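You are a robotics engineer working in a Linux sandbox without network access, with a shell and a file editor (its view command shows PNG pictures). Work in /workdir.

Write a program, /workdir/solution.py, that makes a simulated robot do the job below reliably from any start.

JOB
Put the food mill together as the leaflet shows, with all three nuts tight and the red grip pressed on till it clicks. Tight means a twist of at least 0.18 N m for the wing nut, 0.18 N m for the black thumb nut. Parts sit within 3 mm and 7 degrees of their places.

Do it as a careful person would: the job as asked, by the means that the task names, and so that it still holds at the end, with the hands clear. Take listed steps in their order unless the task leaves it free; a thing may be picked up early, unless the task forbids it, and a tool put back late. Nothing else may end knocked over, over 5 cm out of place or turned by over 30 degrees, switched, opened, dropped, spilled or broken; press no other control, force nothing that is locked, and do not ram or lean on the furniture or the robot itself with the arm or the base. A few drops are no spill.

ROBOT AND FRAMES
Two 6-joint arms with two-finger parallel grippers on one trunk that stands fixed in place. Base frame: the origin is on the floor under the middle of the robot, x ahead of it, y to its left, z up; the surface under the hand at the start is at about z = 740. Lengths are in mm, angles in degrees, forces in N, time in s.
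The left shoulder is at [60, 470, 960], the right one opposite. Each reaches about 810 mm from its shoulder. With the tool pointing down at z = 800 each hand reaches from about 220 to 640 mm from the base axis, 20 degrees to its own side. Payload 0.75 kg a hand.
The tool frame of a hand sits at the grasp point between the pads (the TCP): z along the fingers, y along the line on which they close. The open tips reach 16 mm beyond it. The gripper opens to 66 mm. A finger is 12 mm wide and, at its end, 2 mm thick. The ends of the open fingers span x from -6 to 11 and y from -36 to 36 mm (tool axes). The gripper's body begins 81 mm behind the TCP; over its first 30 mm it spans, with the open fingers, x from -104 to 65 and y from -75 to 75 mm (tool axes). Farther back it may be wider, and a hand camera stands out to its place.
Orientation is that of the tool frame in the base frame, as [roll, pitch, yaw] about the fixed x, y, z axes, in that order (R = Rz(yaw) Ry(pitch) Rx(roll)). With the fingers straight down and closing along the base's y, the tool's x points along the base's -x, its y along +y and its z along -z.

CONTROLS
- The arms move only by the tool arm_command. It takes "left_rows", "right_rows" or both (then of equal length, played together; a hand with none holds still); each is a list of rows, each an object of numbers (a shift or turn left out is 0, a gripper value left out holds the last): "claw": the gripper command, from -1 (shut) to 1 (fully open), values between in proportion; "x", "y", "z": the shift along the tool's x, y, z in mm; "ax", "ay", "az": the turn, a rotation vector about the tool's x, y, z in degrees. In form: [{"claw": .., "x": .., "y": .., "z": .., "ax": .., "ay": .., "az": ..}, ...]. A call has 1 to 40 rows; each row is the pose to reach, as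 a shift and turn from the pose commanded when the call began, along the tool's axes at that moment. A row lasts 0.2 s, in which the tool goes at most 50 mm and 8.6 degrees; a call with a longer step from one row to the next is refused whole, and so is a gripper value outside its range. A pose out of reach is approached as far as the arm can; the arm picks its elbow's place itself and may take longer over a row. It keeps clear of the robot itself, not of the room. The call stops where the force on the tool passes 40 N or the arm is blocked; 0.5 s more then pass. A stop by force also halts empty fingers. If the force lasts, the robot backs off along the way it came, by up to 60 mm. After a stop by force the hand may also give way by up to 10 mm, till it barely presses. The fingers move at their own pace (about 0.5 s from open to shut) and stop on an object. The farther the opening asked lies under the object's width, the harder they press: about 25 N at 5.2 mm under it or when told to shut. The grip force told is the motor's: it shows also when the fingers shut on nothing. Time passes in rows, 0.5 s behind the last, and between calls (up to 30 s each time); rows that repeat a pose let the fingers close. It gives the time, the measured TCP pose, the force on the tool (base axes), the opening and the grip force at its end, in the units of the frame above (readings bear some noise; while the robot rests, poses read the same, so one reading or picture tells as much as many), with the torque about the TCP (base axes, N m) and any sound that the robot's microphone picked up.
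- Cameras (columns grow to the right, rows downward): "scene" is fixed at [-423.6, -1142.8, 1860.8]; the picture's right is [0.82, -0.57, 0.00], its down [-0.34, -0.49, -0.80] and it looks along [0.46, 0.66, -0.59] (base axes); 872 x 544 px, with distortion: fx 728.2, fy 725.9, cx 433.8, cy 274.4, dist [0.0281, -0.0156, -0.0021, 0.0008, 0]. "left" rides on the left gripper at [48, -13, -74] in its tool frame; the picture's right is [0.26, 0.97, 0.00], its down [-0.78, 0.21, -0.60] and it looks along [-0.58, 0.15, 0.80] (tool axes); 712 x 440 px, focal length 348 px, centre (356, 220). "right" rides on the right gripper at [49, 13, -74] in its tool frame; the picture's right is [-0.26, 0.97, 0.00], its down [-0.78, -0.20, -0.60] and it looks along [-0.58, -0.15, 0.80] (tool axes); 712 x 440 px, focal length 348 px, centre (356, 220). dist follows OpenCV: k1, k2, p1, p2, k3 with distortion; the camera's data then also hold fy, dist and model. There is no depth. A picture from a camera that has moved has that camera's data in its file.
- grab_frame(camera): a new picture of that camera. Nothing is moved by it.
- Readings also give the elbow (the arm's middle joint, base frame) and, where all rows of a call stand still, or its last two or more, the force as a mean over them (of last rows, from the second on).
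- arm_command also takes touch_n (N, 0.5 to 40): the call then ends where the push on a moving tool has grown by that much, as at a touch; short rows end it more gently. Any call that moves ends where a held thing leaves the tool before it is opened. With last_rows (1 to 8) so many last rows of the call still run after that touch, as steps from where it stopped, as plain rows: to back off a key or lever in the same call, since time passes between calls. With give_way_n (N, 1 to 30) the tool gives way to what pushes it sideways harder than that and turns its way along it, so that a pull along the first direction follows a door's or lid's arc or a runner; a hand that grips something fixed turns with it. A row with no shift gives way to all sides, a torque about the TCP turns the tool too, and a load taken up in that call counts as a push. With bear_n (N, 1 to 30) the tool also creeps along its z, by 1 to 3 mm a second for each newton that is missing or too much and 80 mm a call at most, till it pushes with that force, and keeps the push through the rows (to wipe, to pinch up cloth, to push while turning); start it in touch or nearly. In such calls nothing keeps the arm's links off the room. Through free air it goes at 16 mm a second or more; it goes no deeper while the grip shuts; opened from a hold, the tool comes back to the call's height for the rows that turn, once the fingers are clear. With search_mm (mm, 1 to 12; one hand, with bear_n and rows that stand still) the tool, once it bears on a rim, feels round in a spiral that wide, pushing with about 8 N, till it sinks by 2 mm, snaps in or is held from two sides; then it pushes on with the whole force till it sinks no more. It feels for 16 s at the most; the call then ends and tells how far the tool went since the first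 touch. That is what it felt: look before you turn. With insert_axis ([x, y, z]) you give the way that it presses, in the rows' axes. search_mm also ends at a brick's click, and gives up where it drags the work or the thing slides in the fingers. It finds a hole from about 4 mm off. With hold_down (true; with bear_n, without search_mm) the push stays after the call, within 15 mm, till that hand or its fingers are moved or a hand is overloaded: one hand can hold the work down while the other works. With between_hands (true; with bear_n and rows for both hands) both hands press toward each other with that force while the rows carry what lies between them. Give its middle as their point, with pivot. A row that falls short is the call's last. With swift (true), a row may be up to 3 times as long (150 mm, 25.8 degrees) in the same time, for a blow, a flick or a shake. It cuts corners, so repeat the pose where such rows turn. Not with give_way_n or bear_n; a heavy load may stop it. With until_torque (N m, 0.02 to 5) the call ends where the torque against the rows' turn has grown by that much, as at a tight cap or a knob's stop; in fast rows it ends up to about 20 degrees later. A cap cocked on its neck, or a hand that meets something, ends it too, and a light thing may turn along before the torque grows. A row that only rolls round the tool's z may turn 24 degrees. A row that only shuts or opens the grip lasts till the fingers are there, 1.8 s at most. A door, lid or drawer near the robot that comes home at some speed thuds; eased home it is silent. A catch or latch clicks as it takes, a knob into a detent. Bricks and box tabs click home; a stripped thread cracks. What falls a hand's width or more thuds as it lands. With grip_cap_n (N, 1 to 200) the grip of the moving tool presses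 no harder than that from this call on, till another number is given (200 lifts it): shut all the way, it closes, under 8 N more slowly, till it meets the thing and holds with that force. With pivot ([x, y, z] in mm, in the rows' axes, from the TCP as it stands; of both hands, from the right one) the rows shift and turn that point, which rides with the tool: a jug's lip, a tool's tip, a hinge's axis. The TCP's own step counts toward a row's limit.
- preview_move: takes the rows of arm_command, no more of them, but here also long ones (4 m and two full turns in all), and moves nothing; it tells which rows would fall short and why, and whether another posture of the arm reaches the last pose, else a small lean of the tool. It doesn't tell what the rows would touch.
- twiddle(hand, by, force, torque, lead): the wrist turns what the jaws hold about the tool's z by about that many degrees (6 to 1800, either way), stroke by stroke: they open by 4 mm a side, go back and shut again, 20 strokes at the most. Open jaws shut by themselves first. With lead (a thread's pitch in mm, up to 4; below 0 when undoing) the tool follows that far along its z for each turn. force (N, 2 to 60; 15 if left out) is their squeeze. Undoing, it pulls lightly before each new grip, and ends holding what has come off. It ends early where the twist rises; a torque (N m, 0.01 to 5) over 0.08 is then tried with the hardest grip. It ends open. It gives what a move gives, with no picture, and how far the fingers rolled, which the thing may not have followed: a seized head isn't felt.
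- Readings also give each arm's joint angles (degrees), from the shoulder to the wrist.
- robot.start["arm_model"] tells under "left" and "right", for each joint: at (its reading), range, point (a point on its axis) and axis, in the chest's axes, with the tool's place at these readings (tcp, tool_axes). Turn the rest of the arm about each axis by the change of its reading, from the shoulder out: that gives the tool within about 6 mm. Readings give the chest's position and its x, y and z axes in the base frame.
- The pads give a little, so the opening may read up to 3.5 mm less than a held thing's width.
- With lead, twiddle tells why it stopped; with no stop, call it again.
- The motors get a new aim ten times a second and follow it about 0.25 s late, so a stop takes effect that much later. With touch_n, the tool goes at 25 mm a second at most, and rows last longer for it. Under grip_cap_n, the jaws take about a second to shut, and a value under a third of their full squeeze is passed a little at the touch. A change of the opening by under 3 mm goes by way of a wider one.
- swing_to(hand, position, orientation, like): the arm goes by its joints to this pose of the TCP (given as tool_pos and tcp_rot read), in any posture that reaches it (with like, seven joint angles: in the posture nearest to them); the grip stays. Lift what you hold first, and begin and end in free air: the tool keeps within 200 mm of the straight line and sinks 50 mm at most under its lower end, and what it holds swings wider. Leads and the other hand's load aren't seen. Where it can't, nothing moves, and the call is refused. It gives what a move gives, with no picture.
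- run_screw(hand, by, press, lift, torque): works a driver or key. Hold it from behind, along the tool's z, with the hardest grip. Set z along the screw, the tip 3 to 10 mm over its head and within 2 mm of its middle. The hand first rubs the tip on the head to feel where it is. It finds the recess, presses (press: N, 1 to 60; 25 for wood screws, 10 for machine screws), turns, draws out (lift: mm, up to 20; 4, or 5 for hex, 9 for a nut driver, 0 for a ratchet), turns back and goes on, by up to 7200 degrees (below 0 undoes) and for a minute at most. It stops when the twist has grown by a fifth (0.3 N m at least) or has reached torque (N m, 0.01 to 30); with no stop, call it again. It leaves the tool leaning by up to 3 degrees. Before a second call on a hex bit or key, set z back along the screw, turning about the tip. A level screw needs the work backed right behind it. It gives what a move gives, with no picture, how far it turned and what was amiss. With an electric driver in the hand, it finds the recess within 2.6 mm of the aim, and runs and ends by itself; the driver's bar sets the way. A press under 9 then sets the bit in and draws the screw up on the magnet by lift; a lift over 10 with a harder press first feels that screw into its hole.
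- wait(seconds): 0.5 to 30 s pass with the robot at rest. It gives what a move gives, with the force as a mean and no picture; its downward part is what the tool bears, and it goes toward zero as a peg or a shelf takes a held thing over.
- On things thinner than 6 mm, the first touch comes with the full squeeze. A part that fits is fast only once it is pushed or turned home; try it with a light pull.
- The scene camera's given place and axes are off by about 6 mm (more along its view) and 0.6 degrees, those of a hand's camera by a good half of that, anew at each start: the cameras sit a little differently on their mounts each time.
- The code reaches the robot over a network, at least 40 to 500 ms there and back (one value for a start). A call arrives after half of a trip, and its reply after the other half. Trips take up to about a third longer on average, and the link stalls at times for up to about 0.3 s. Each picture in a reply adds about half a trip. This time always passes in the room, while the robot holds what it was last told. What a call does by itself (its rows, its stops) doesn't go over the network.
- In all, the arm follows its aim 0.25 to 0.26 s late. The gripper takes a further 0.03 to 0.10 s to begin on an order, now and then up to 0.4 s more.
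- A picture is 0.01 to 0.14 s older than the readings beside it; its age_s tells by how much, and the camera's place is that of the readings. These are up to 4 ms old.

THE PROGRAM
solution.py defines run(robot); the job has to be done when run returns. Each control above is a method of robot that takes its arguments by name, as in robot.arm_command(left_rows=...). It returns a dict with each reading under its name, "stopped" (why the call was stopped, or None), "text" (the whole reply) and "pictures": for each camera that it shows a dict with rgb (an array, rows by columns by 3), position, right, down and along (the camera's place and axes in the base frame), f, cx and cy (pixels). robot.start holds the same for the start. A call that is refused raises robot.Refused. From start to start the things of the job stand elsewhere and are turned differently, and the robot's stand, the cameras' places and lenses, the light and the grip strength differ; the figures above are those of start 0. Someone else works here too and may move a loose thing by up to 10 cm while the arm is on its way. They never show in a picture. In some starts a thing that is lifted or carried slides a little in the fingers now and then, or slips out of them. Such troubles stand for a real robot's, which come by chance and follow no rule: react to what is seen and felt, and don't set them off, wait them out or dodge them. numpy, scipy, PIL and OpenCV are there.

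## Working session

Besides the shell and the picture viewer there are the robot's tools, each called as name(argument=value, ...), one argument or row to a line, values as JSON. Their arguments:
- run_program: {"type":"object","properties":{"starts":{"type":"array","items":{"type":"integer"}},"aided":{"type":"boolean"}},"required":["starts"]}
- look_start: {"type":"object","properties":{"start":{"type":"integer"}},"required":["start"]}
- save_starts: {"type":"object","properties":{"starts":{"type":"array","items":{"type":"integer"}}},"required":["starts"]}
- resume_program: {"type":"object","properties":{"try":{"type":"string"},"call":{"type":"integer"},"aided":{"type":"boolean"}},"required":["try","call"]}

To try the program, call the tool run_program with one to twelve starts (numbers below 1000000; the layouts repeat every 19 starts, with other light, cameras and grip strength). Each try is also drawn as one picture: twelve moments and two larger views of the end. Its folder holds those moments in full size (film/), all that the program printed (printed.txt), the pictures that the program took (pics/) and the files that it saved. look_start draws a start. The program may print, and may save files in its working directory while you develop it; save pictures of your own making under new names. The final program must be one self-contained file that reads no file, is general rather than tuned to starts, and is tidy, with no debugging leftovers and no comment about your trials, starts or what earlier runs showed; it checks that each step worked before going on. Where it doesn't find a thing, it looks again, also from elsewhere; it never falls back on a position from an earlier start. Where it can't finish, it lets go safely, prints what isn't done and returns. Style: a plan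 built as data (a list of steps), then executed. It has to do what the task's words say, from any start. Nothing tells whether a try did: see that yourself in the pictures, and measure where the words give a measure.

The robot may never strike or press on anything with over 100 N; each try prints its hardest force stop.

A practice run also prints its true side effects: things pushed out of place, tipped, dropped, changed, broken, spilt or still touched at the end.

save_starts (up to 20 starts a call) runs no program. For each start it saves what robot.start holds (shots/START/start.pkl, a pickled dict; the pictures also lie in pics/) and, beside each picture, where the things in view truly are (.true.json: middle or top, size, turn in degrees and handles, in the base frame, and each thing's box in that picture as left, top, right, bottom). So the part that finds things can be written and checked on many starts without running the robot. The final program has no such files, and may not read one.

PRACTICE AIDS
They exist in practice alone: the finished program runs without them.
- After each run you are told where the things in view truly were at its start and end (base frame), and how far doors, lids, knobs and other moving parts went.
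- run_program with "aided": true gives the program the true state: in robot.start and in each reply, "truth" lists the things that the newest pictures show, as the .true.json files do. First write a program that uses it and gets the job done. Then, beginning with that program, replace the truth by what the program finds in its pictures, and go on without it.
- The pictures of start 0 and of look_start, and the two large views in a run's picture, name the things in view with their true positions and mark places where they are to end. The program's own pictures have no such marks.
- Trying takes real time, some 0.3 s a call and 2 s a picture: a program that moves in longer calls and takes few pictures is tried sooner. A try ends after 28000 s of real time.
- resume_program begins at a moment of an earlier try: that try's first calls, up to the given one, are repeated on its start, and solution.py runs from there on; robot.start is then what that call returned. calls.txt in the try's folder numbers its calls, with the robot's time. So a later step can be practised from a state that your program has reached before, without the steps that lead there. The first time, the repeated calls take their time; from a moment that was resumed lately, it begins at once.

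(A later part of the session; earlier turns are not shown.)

View /tmp/a.png

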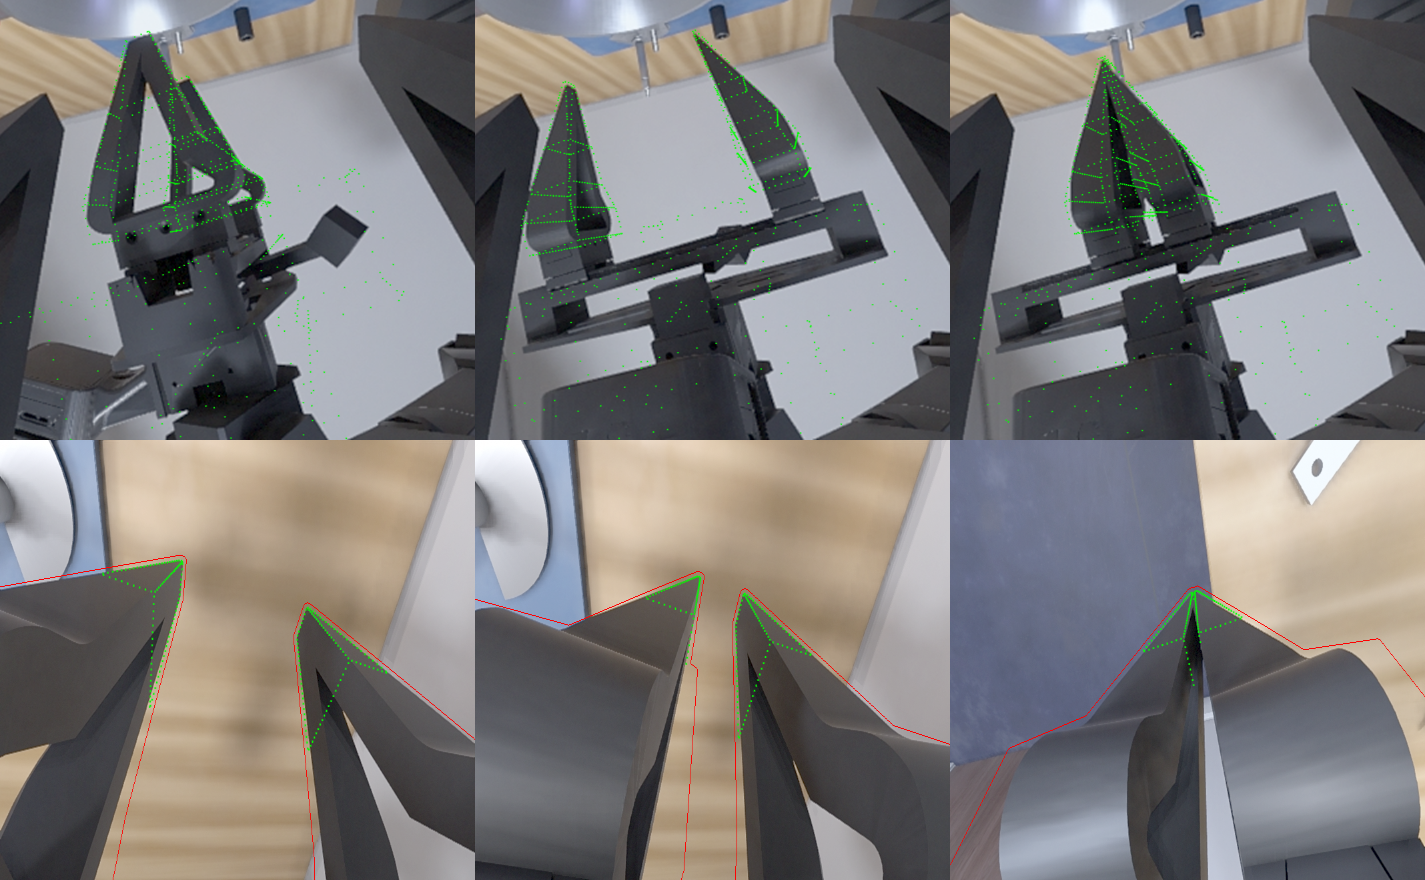

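```bash
cd /workdir && ls -la src dev && cat src/a_geometry.py
```

```text
dev:
total 140
drwxr-xr-x 3 agent agent  4096 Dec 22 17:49 .
drwxr-xr-x 8 agent agent  4096 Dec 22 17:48 ..
drwxr-xr-x 2 agent agent  4096 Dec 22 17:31 __pycache__
-rw-r--r-- 1 agent agent  2682 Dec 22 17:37 ba.py
-rw-r--r-- 1 agent agent  1674 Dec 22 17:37 ba1.py
-rw-r--r-- 1 agent agent  1870 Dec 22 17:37 ba2.py
-rw-r--r-- 1 agent agent 33307 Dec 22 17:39 ba3.pkl
-rw-r--r-- 1 agent agent  1014 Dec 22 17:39 ba3.py
-rw-r--r-- 1 agent agent 21081 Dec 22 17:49 cal0.pkl
-rw-r--r-- 1 agent agent  2429 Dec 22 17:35 calib0.py
-rw-r--r-- 1 agent agent  1948 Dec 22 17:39 err.py
-rw-r--r-- 1 agent agent  2654 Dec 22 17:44 fing.py
-rw-r--r-- 1 agent agent   832 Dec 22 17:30 kin.py
-rw-r--r-- 1 agent agent  3741 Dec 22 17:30 lib.py
-rw-r--r-- 1 agent agent   951 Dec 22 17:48 load.py
-rw-r--r-- 1 agent agent  3399 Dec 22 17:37 models.py
-rw-r--r-- 1 agent agent  1231 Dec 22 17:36 rough.py
-rw-r--r-- 1 agent agent  1472 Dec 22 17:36 seed.py
-rw-r--r-- 1 agent agent   662 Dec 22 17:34 sheet.py
-rw-r--r-- 1 agent agent  1956 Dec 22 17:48 t1.py
-rw-r--r-- 1 agent agent  5618 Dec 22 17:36 vis.py

src:
total 48
drwxr-xr-x 2 agent agent  4096 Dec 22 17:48 .
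drwxr-xr-x 8 agent agent  4096 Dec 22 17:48 ..
-rw-r--r-- 1 agent agent  5050 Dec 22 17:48 a_geometry.py
-rw-r--r-- 1 agent agent  9529 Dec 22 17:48 b_shapes.py
-rw-r--r-- 1 agent agent 15939 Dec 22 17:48 c_vision.py
-rw-r--r-- 1 agent agent  2380 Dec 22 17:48 d_arm.py
"""Puts the food mill together.

The parts are found by fitting their outlines to the pictures of the two hand cameras. The same
fits calibrate the arms, whose readings are some degrees off. PLAN, at the end, lists the steps.
"""
from collections import namedtuple
from dataclasses import dataclass

import cv2
import numpy as np
from scipy.spatial import ConvexHull
from scipy.spatial.transform import Rotation

TABLE_Z = 740.0
SIDES = {"left": 1, "right": -1}
X, Y, Z = np.eye(3)


class Trouble(Exception):
    """A step, or one attempt at it, did not work."""


# ---------------------------------------------------------------- poses (4 x 4 matrices; mm)

def unit(v):
    return v / np.maximum(np.linalg.norm(v, axis=-1, keepdims=True), 1e-12)


def rotation(vector):
    return cv2.Rodrigues(np.asarray(vector, float))[0]


def rotation_vector(matrix):
    return Rotation.from_matrix(matrix[:3, :3]).as_rotvec()


def frame(place=(0, 0, 0), axes=None):
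    pose = np.eye(4)
    pose[:3, 3] = place
    if axes is not None:
        pose[:3, :3] = axes
    return pose


def shift(x=0.0, y=0.0, z=0.0):
    return frame((x, y, z))


def turn(axis, degrees):
    return frame(axes=rotation(axis * np.radians(degrees)))


def inverse(pose):
    return frame(-pose[:3, :3].T @ pose[:3, 3], pose[:3, :3].T)


def apply(pose, points):
    return np.asarray(points, float) @ pose[:3, :3].T + pose[:3, 3]


def nudged(pose, step):
    """The pose shifted by step[:3] and turned about its own origin by step[3:] (outer axes)."""
    return frame(pose[:3, 3] + step[:3], rotation(step[3:]) @ pose[:3, :3])


def difference(pose, start):
    return np.r_[pose[:3, 3] - start[:3, 3], rotation_vector(pose[:3, :3] @ start[:3, :3].T)]


def lever(arm):
    """Carries a small shift and turn over to a point that lies `arm` farther on."""
    matrix = np.eye(6)
    matrix[:3, 3:] = np.cross(arm, np.eye(3))
    return matrix


def spread(mm, degrees):
    return np.r_[np.broadcast_to(mm, 3), np.radians(np.broadcast_to(degrees, 3))]


def angle_between(a, b):
    return np.degrees(np.arccos(np.clip(unit(a) @ unit(b), -1, 1)))


def tilt(pose):
    return angle_between(pose[:3, 2], Z)


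def heading(vector):
    return np.degrees(np.arctan2(vector[1], vector[0]))


def wrapped(degrees, period=360):
    return (degrees + period / 2) % period - period / 2


def levelled(pose):
    """The pose stood upright by the shortest turn."""
    axis = unit(np.cross(pose[:3, 2], Z) + 1e-9 * X)
    return nudged(pose, np.r_[0, 0, 0, axis * np.radians(tilt(pose))])


DOWN = turn(Y, 180)


def pointing(yaw, pitch=0.0):
    """Tool axes: fingers down, then leaning by pitch towards yaw, with the camera behind them."""
    return turn(Z, yaw) @ turn(Y, -pitch) @ DOWN


# ---------------------------------------------------------------- the arms' kinematics

ELBOW_OFFSET, UPPER_ARM, FOREARM, HAND = 59.55, 300.0, 300.0, 199.8
JOINT_RANGE = np.radians([[-170, 170], [-100, 67], [24, 172], [-170, 170], [12, 121], [-171, 171]])


def shoulder(side):
    return np.array([60.0, 470.0 * side, 960.0])


def forward(side, q):
    """The tool's pose, and a point on and the axis of each joint."""
    links = ((0, 0, 0), (0, 0, 0), (ELBOW_OFFSET, 0, UPPER_ARM), (0, 0, 0), (0, 0, FOREARM), (0, 0, 0))
    place, axes, points, directions = shoulder(side), np.eye(3), [], []
    for link, axis, angle in zip(links, (-side * Z, Y, Y, -side * Z, Y, -side * Z), q):
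        place = place + axes @ link
        points.append(place)
        directions.append(axes @ axis)
        axes = axes @ rotation(axis * angle)
    return frame(place + HAND * axes[:, 2], axes), np.array(points), np.array(directions)


def backward(side, tool):
    """Joint angles for a pose of the tool (elbow up), or for the nearest that the arm reaches."""
    wrist = tool[:3, 3] - HAND * tool[:3, 2] - shoulder(side)
    upper = np.hypot(ELBOW_OFFSET, UPPER_ARM)
    crook = np.arctan2(ELBOW_OFFSET, UPPER_ARM)
    bend = np.arccos(np.clip((wrist @ wrist - upper ** 2 - FOREARM ** 2) / (2 * upper * FOREARM), -1, 1))
    swing = np.arctan2(wrist[1], wrist[0])
    lean = (np.arctan2(np.hypot(*wrist[:2]), wrist[2])
            - np.arctan2(FOREARM * np.sin(bend), upper + FOREARM * np.cos(bend)))
    rest = (rotation(Z * swing) @ rotation(Y * (lean + bend))).T @ tool[:3, :3]
    return np.array([-side * swing, lean - crook, bend + crook, -side * np.arctan2(rest[1, 2], rest[0, 2]),
                     np.arccos(np.clip(rest[2, 2], -1, 1)), -side * np.arctan2(rest[2, 1], -rest[2, 0])])


def jacobian(place, points, directions):
    return np.vstack([np.cross(directions, place - points).T, directions.T])


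def weight_torques(tool, points, directions):
    """Roughly what the arm's own weight asks of each joint (N m)."""
    masses = ((2, 0.8, (points[1] + points[2]) / 2), (3, 0.8, (points[2] + points[4]) / 2),
              (6, 1.0, points[4] + 80 * tool[:3, 2]))
    return sum((np.arange(6) < upto) * -9.81e-3 * kg * jacobian(at, points, directions)[2] for upto, kg, at in masses)
```

```bash
cd /workdir && cat src/b_shapes.py src/d_arm.py
```

```text
# ---------------------------------------------------------------- shapes

def ring(radius, z, count=32, at=(0, 0)):
    angles = (np.arange(count) + 0.5) * 2 * np.pi / count
    radius *= 1 + np.pi ** 2 / (3 * count ** 2)
    return np.c_[at[0] + radius * np.cos(angles), at[1] + radius * np.sin(angles), np.full(count, float(z))]


def lathe(*profile, count=24, at=(0, 0)):
    return np.vstack([ring(radius, z, count, at) for radius, z in profile])


def prism(corners, low, high):
    return np.array([(x, y, z) for z in (low, high) for x, y in corners], float)


def block(x0, x1, y0, y1, z0, z1):
    return prism([(x0, y0), (x1, y0), (x1, y1), (x0, y1)], z0, z1)


def arc(x, y, radius, start, end, count):
    return [(x + radius * np.cos(a), y + radius * np.sin(a)) for a in np.radians(np.linspace(start, end, count))]


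def rod(start, end, radius):
    start, end = np.array(start, float), np.array(end, float)
    across = np.linalg.svd([end - start])[2][1:]
    rim = ring(radius, 0, 8)[:, :2] @ across
    return np.vstack([start + rim, end + rim])


def closed(points):
    return np.vstack([points, points[:1]])


Solid = namedtuple("Solid", "corners planes middle radius")


class Shape:
    """Convex solids, with points along their edges and along lines on their upper faces.

    `masses` hide and collide like the solids but have no edges worth fitting.
    """

    def __init__(self, solids=(), lines=(), masses=(), spacing=1.5):
        self.solids, edges = [], []
        for number, corners in enumerate([*solids, *masses]):
            hull = ConvexHull(corners)
            planes, middle = hull.equations, corners.mean(0)
            distinct = np.unique(planes.round(4) + 0.0, axis=0, return_index=True)[1]
            self.solids.append(Solid(corners, planes[distinct], middle, np.linalg.norm(corners - middle, axis=1).max()))
            for face, neighbours in enumerate(hull.neighbors):
                for corner, other in enumerate(neighbours):
                    if other > face and planes[face, :3] @ planes[other, :3] < 0.9999:
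                        ends = corners[np.delete(hull.simplices[face], corner)]
                        edges.append([*ends.ravel(), *planes[face, :3], *planes[other, :3], number < len(solids)])
        edges += [[*a, *b, *Z, *Z, 2] for line in lines for a, b in zip(line[:-1], line[1:])]
        edges = np.array(edges, float)
        counts = np.ceil(np.linalg.norm(edges[:, 3:6] - edges[:, :3], axis=1) / spacing).astype(int)
        rows = np.repeat(edges, counts, axis=0)
        steps = (rows[:, 3:6] - rows[:, :3]) / np.repeat(counts, counts)[:, None]
        points = rows[:, :3] + steps * (np.concatenate([np.arange(n) for n in counts]) + 0.5)[:, None]
        self.cloud = points[np.unique(np.round(points / (2 * spacing)), axis=0, return_index=True)[1]]
        self.corners = np.vstack([solid.corners for solid in self.solids])
        self.middle = (self.corners.min(0) + self.corners.max(0)) / 2
        self.radius = np.linalg.norm(self.corners - self.middle, axis=1).max()
        drawn = rows[:, 12] > 0
        self.points, self.steps, self.faces = points[drawn], steps[drawn], (rows[drawn, 6:9], rows[drawn, 9:12])
        self.sharp = ((self.faces[0] * self.faces[1]).sum(1) < 0.8) | (rows[drawn, 12] == 2)

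    def hides(self, points, eye, margin):
        """Which of the points the shape, grown by margin, hides from the eye."""
        rays = eye - points
        lengths = (rays * rays).sum(1)
        hidden = np.zeros(len(points), bool)

        def passing(middle, radius):
            along = np.clip(((middle - points) * rays).sum(1) / lengths, 0, 1)
            return np.linalg.norm(points + along[:, None] * rays - middle, axis=1) < radius + max(margin, 0)

        if not passing(self.middle, self.radius).any():
            return hidden
        for solid in self.solids:
            near = np.flatnonzero(~hidden & passing(solid.middle, solid.radius))
            if len(near):
                slope = rays[near] @ solid.planes[:, :3].T + 1e-9
                cut = (margin - points[near] @ solid.planes[:, :3].T - solid.planes[:, 3]) / slope
                hidden[near] = np.where(slope < 0, cut, 0).max(1).clip(0) < np.where(slope > 0, cut, 1).min(1).clip(None, 1)
        return hidden

    def visible(self, eye):
        """The edge points that show from the eye."""
        front, back = (((eye - self.points) * face).sum(1) > 0 for face in self.faces)
        shown = np.flatnonzero((front != back) | (front & self.sharp))
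        return shown[~self.hides(self.points[shown], eye, -0.25)]

    def gap(self, points, most):
        """How near the points come to the shape; `most` if they stay farther off."""
        points = points[np.linalg.norm(points - self.middle, axis=1) < self.radius + most]
        for solid in self.solids if len(points) else ():
            near = points[np.linalg.norm(points - solid.middle, axis=1) < solid.radius + max(most, 0)]
            if len(near):
                most = min(most, (near @ solid.planes[:, :3].T + solid.planes[:, 3]).max(1).min())
        return most


LEDGE_Z, RIM_Z, STUD_Y, STUD_TOP = 44.0, 112.0, 106.0, 132.0
BOARD_TOP, CRANK_ARM = 9.0, 68.0


def hopper_shape():
    """Its origin is on the table under its axis; x runs along the handle."""
    solids, masses = [block(117, 173.5, -10.3, 10.3, 99, 110)], [block(95, 117, -7, 7, 102, 107)]
    for s in (-1, 1):
        solids += [block(-12.6, 12.6, s * 97.5, s * 118, 108.8, RIM_Z),
                   lathe((2.8, RIM_Z), (2.8, STUD_TOP - 0.8), (2.1, STUD_TOP), count=16, at=(0, s * STUD_Y))]
    for way in np.array([(1, 1), (1, -1), (-1, 1), (-1, -1)]):
        solids.append(lathe((6.7, 0), (6.7, 8.7), count=16, at=85 * way))
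        masses += [rod((*way * 85, 9), (*way * 80, 58), 3), rod((*way * 80, 58), (*way * 58, 86), 3)]
    wall = ((94, RIM_Z - 0.5), (97.5, RIM_Z - 0.5), (52.3, 48), (55, 42))
    masses += [np.array([(r * np.cos(a), r * np.sin(a), z) for a in np.radians([k, k + 15]) for r, z in wall])
               for k in range(0, 360, 15)]
    lines = [ring(98, RIM_Z, 128), ring(93.3, RIM_Z, 128), ring(51.3, LEDGE_Z, 64), ring(44.8, LEDGE_Z, 64)]
    return Shape(solids, [closed(line) for line in lines], masses, spacing=2.5)


def paddle_shape():
    rim = np.c_[arc(0, 0, 46.2, 0, 302, 49), np.linspace(1, 20.5, 49)]
    inner = rim * (0.27, 0.27, 1)
    blade = [np.vstack([piece - (0, 0, drop) for piece in (rim[k:k + 5], inner[k:k + 5]) for drop in (0.7, 2.2)])
             for k in range(0, 48, 4)]
    return Shape([lathe((12, 0), (12, 22.3)), lathe((5.8, 22.3), (5.8, 77)), block(-3.9, 3.9, -3.9, 3.9, 77, 90),
                  lathe((2.8, 90), (2.8, 101.2), (2, 102), count=16)], [np.vstack([inner[0], rim, inner[-1]])], blade)


def wing_nut_shape():
    wing = ((7.4, 0.8), (14.9, 7.2), (16, 9.6), (15.2, 16.3), (9.2, 16.8), (5.1, 8.8))
    wings = [np.array([(s * x, y, z) for x, z in wing for y in (-1.85, 1.85)]) for s in (-1, 1)]
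    return Shape([lathe((6.8, 0), (7, 8.3))] + wings, [closed(ring(3.3, 8.3, 16))], spacing=1)


def leaflet_shape():
    """Its origin is the middle of its lower edge; it leans back along x."""
    sheet = apply(turn(Y, 26), block(0, 2, -210, 210, 0, 295))
    return Shape([sheet], masses=[np.vstack([sheet * (1, 0.7, 0.95) + (2, 0, 0), block(8, 193, -147, 147, 0, 2)])], spacing=8)


def finger_shape(side):
    """One finger of a shut hand, in the tool frame."""
    def section(z, x0, x1, y0, y1):
        return [(x, side * y, z) for x in (x0, x1) for y in (y0, y1)]

    tip, middle = section(16, -2.5, 7.6, 0.4, 1.4), section(-16, -13.5, 14, 2.2, 14.8)
    knee, root = section(-36, -20.4, 18, 3.2, 23), section(-62, -27, 27, 3, 27)
    return Shape([np.array(tip + middle)], masses=[np.array(middle + knee), np.array(knee + root + section(-48, -27, 27, 3, 27))],
                 spacing=1.5)


SHAPES = {
    "board": Shape([prism(arc(91.5, 141.5, 13.5, 0, 90, 5) + arc(-91.5, 141.5, 13.5, 90, 180, 5)
                          + arc(-91.5, -141.5, 13.5, 180, 270, 5) + arc(91.5, -141.5, 13.5, 270, 360, 5), 0, BOARD_TOP)],
                   spacing=5),
    "leaflet": leaflet_shape(),
    "hopper": hopper_shape(),
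    "disc": Shape([lathe((50.1, 0), (50.1, 3.2), count=64), lathe((6.9, 3.2), (6.9, 18.2), (5.9, 19.2))]),
    "paddle": paddle_shape(),
    "sleeve": Shape([lathe((10.8, 0), (10.8, 42), count=32)], [closed(ring(6.5, 42))]),
    "bar": Shape([block(-118.2, 118.2, -11.1, 11.1, 0, 7.8)],
                 [closed(ring(6.5, 7.8))] + [closed(ring(3.5, 7.8, 16, (x, 0))) for x in (-STUD_Y, STUD_Y)]),
    "wing nut": wing_nut_shape(),
    "crank": Shape([block(-9.9, 9.9, -9.9, 9.9, 0, 14.2), prism([(9.9, 7.8), (9.9, -7.8)] + arc(69, 0, 7.8, -90, 90, 9), 0, 8.3),
                    lathe((3.85, 8.3), (3.85, 23.4), (2.9, 24.4), count=16, at=(CRANK_ARM, 0))],
                   [closed(block(-4.35, 4.35, -4.35, 4.35, 0, 14.2)[4:])]),
    "thumb nut": Shape([lathe((12.9, 0), (12.2, 14.5), (8.6, 16.9), count=32)]),
    "grip": Shape([lathe((9.5, 0), (9.5, 16.8)), lathe((9.5, 16.8), (13.3, 23.6), (13.6, 31), (8.9, 38.2), count=32)]),
}
FINGERS = {side: finger_shape(side) for side in (-1, 1)}
PALM = Shape(masses=[block(-27, 27, -76, 76, -125, -81), block(-27, 27, -40, 40, -200, -125), block(-105, -27, -26, 26, -165, -81),
                     block(27, 66, -26, 26, -110, -62)], spacing=5)


def fingers(tool, opening):
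    return [(FINGERS[side], tool @ shift(y=side * opening / 2)) for side in (-1, 1)]


# ---------------------------------------------------------------- one arm

FULL_OPENING = 66.0


class Arm:
    """An arm as it truly stands: its readings, put right by the errors that the World has learnt.

    errors: the joints' offsets and their sag, the stand's shift and turn, the camera's shift and turn.
    """

    def __init__(self, link, name):
        self.link, self.name, self.side = link, name, SIDES[name]
        self.errors = np.zeros(len(ARM_DOUBT))
        self.slot = None
        self.aim = self.read_pose()
        camera = link.reading["pictures"][name]
        axes = Rotation.from_matrix(np.array([camera["right"], camera["down"], camera["along"]]).T).as_matrix()
        self.given_mount = inverse(self.aim) @ frame(camera["position"], axes)

    def read(self, what):
        return np.array(self.link.reading[f"{self.name}_{what}"], float)

    @property
    def opening(self):
        return float(self.read("opening"))

    def read_pose(self):
        return frame(self.read("tool_pos"), Rotation.from_euler("xyz", self.read("tcp_rot"), degrees=True).as_matrix())

    def joints(self):
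        return backward(self.side, self.read_pose())

    def stand(self):
        return frame(shoulder(self.side) + self.errors[12:15], rotation(self.errors[15:18])) @ frame(-shoulder(self.side))

    def bent(self, joints):
        return self.errors[:6] + self.errors[6:12] * weight_torques(*forward(self.side, joints))

    def tool_at(self, joints):
        return self.stand() @ forward(self.side, joints + self.bent(joints))[0]

    def tool(self):
        return self.tool_at(self.joints())

    def tool_slopes(self, joints):
        tool, points, directions = forward(self.side, joints + self.bent(joints))
        slopes = jacobian(tool[:3, 3], points, directions)
        return np.hstack([slopes, slopes * weight_torques(tool, points, directions),
                          lever(tool[:3, 3] - shoulder(self.side)), np.zeros((6, 6))])

    def mount(self):
        return nudged(self.given_mount, self.errors[18:])

    def bulk(self):
        tool = self.tool()
        return fingers(tool, self.opening) + [(PALM, tool)]

    def joints_for(self, tool):
        """The readings at which the tool truly has this pose."""
        true = backward(self.side, inverse(self.stand()) @ tool)
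        return true - self.bent(true - self.errors[:6])
```

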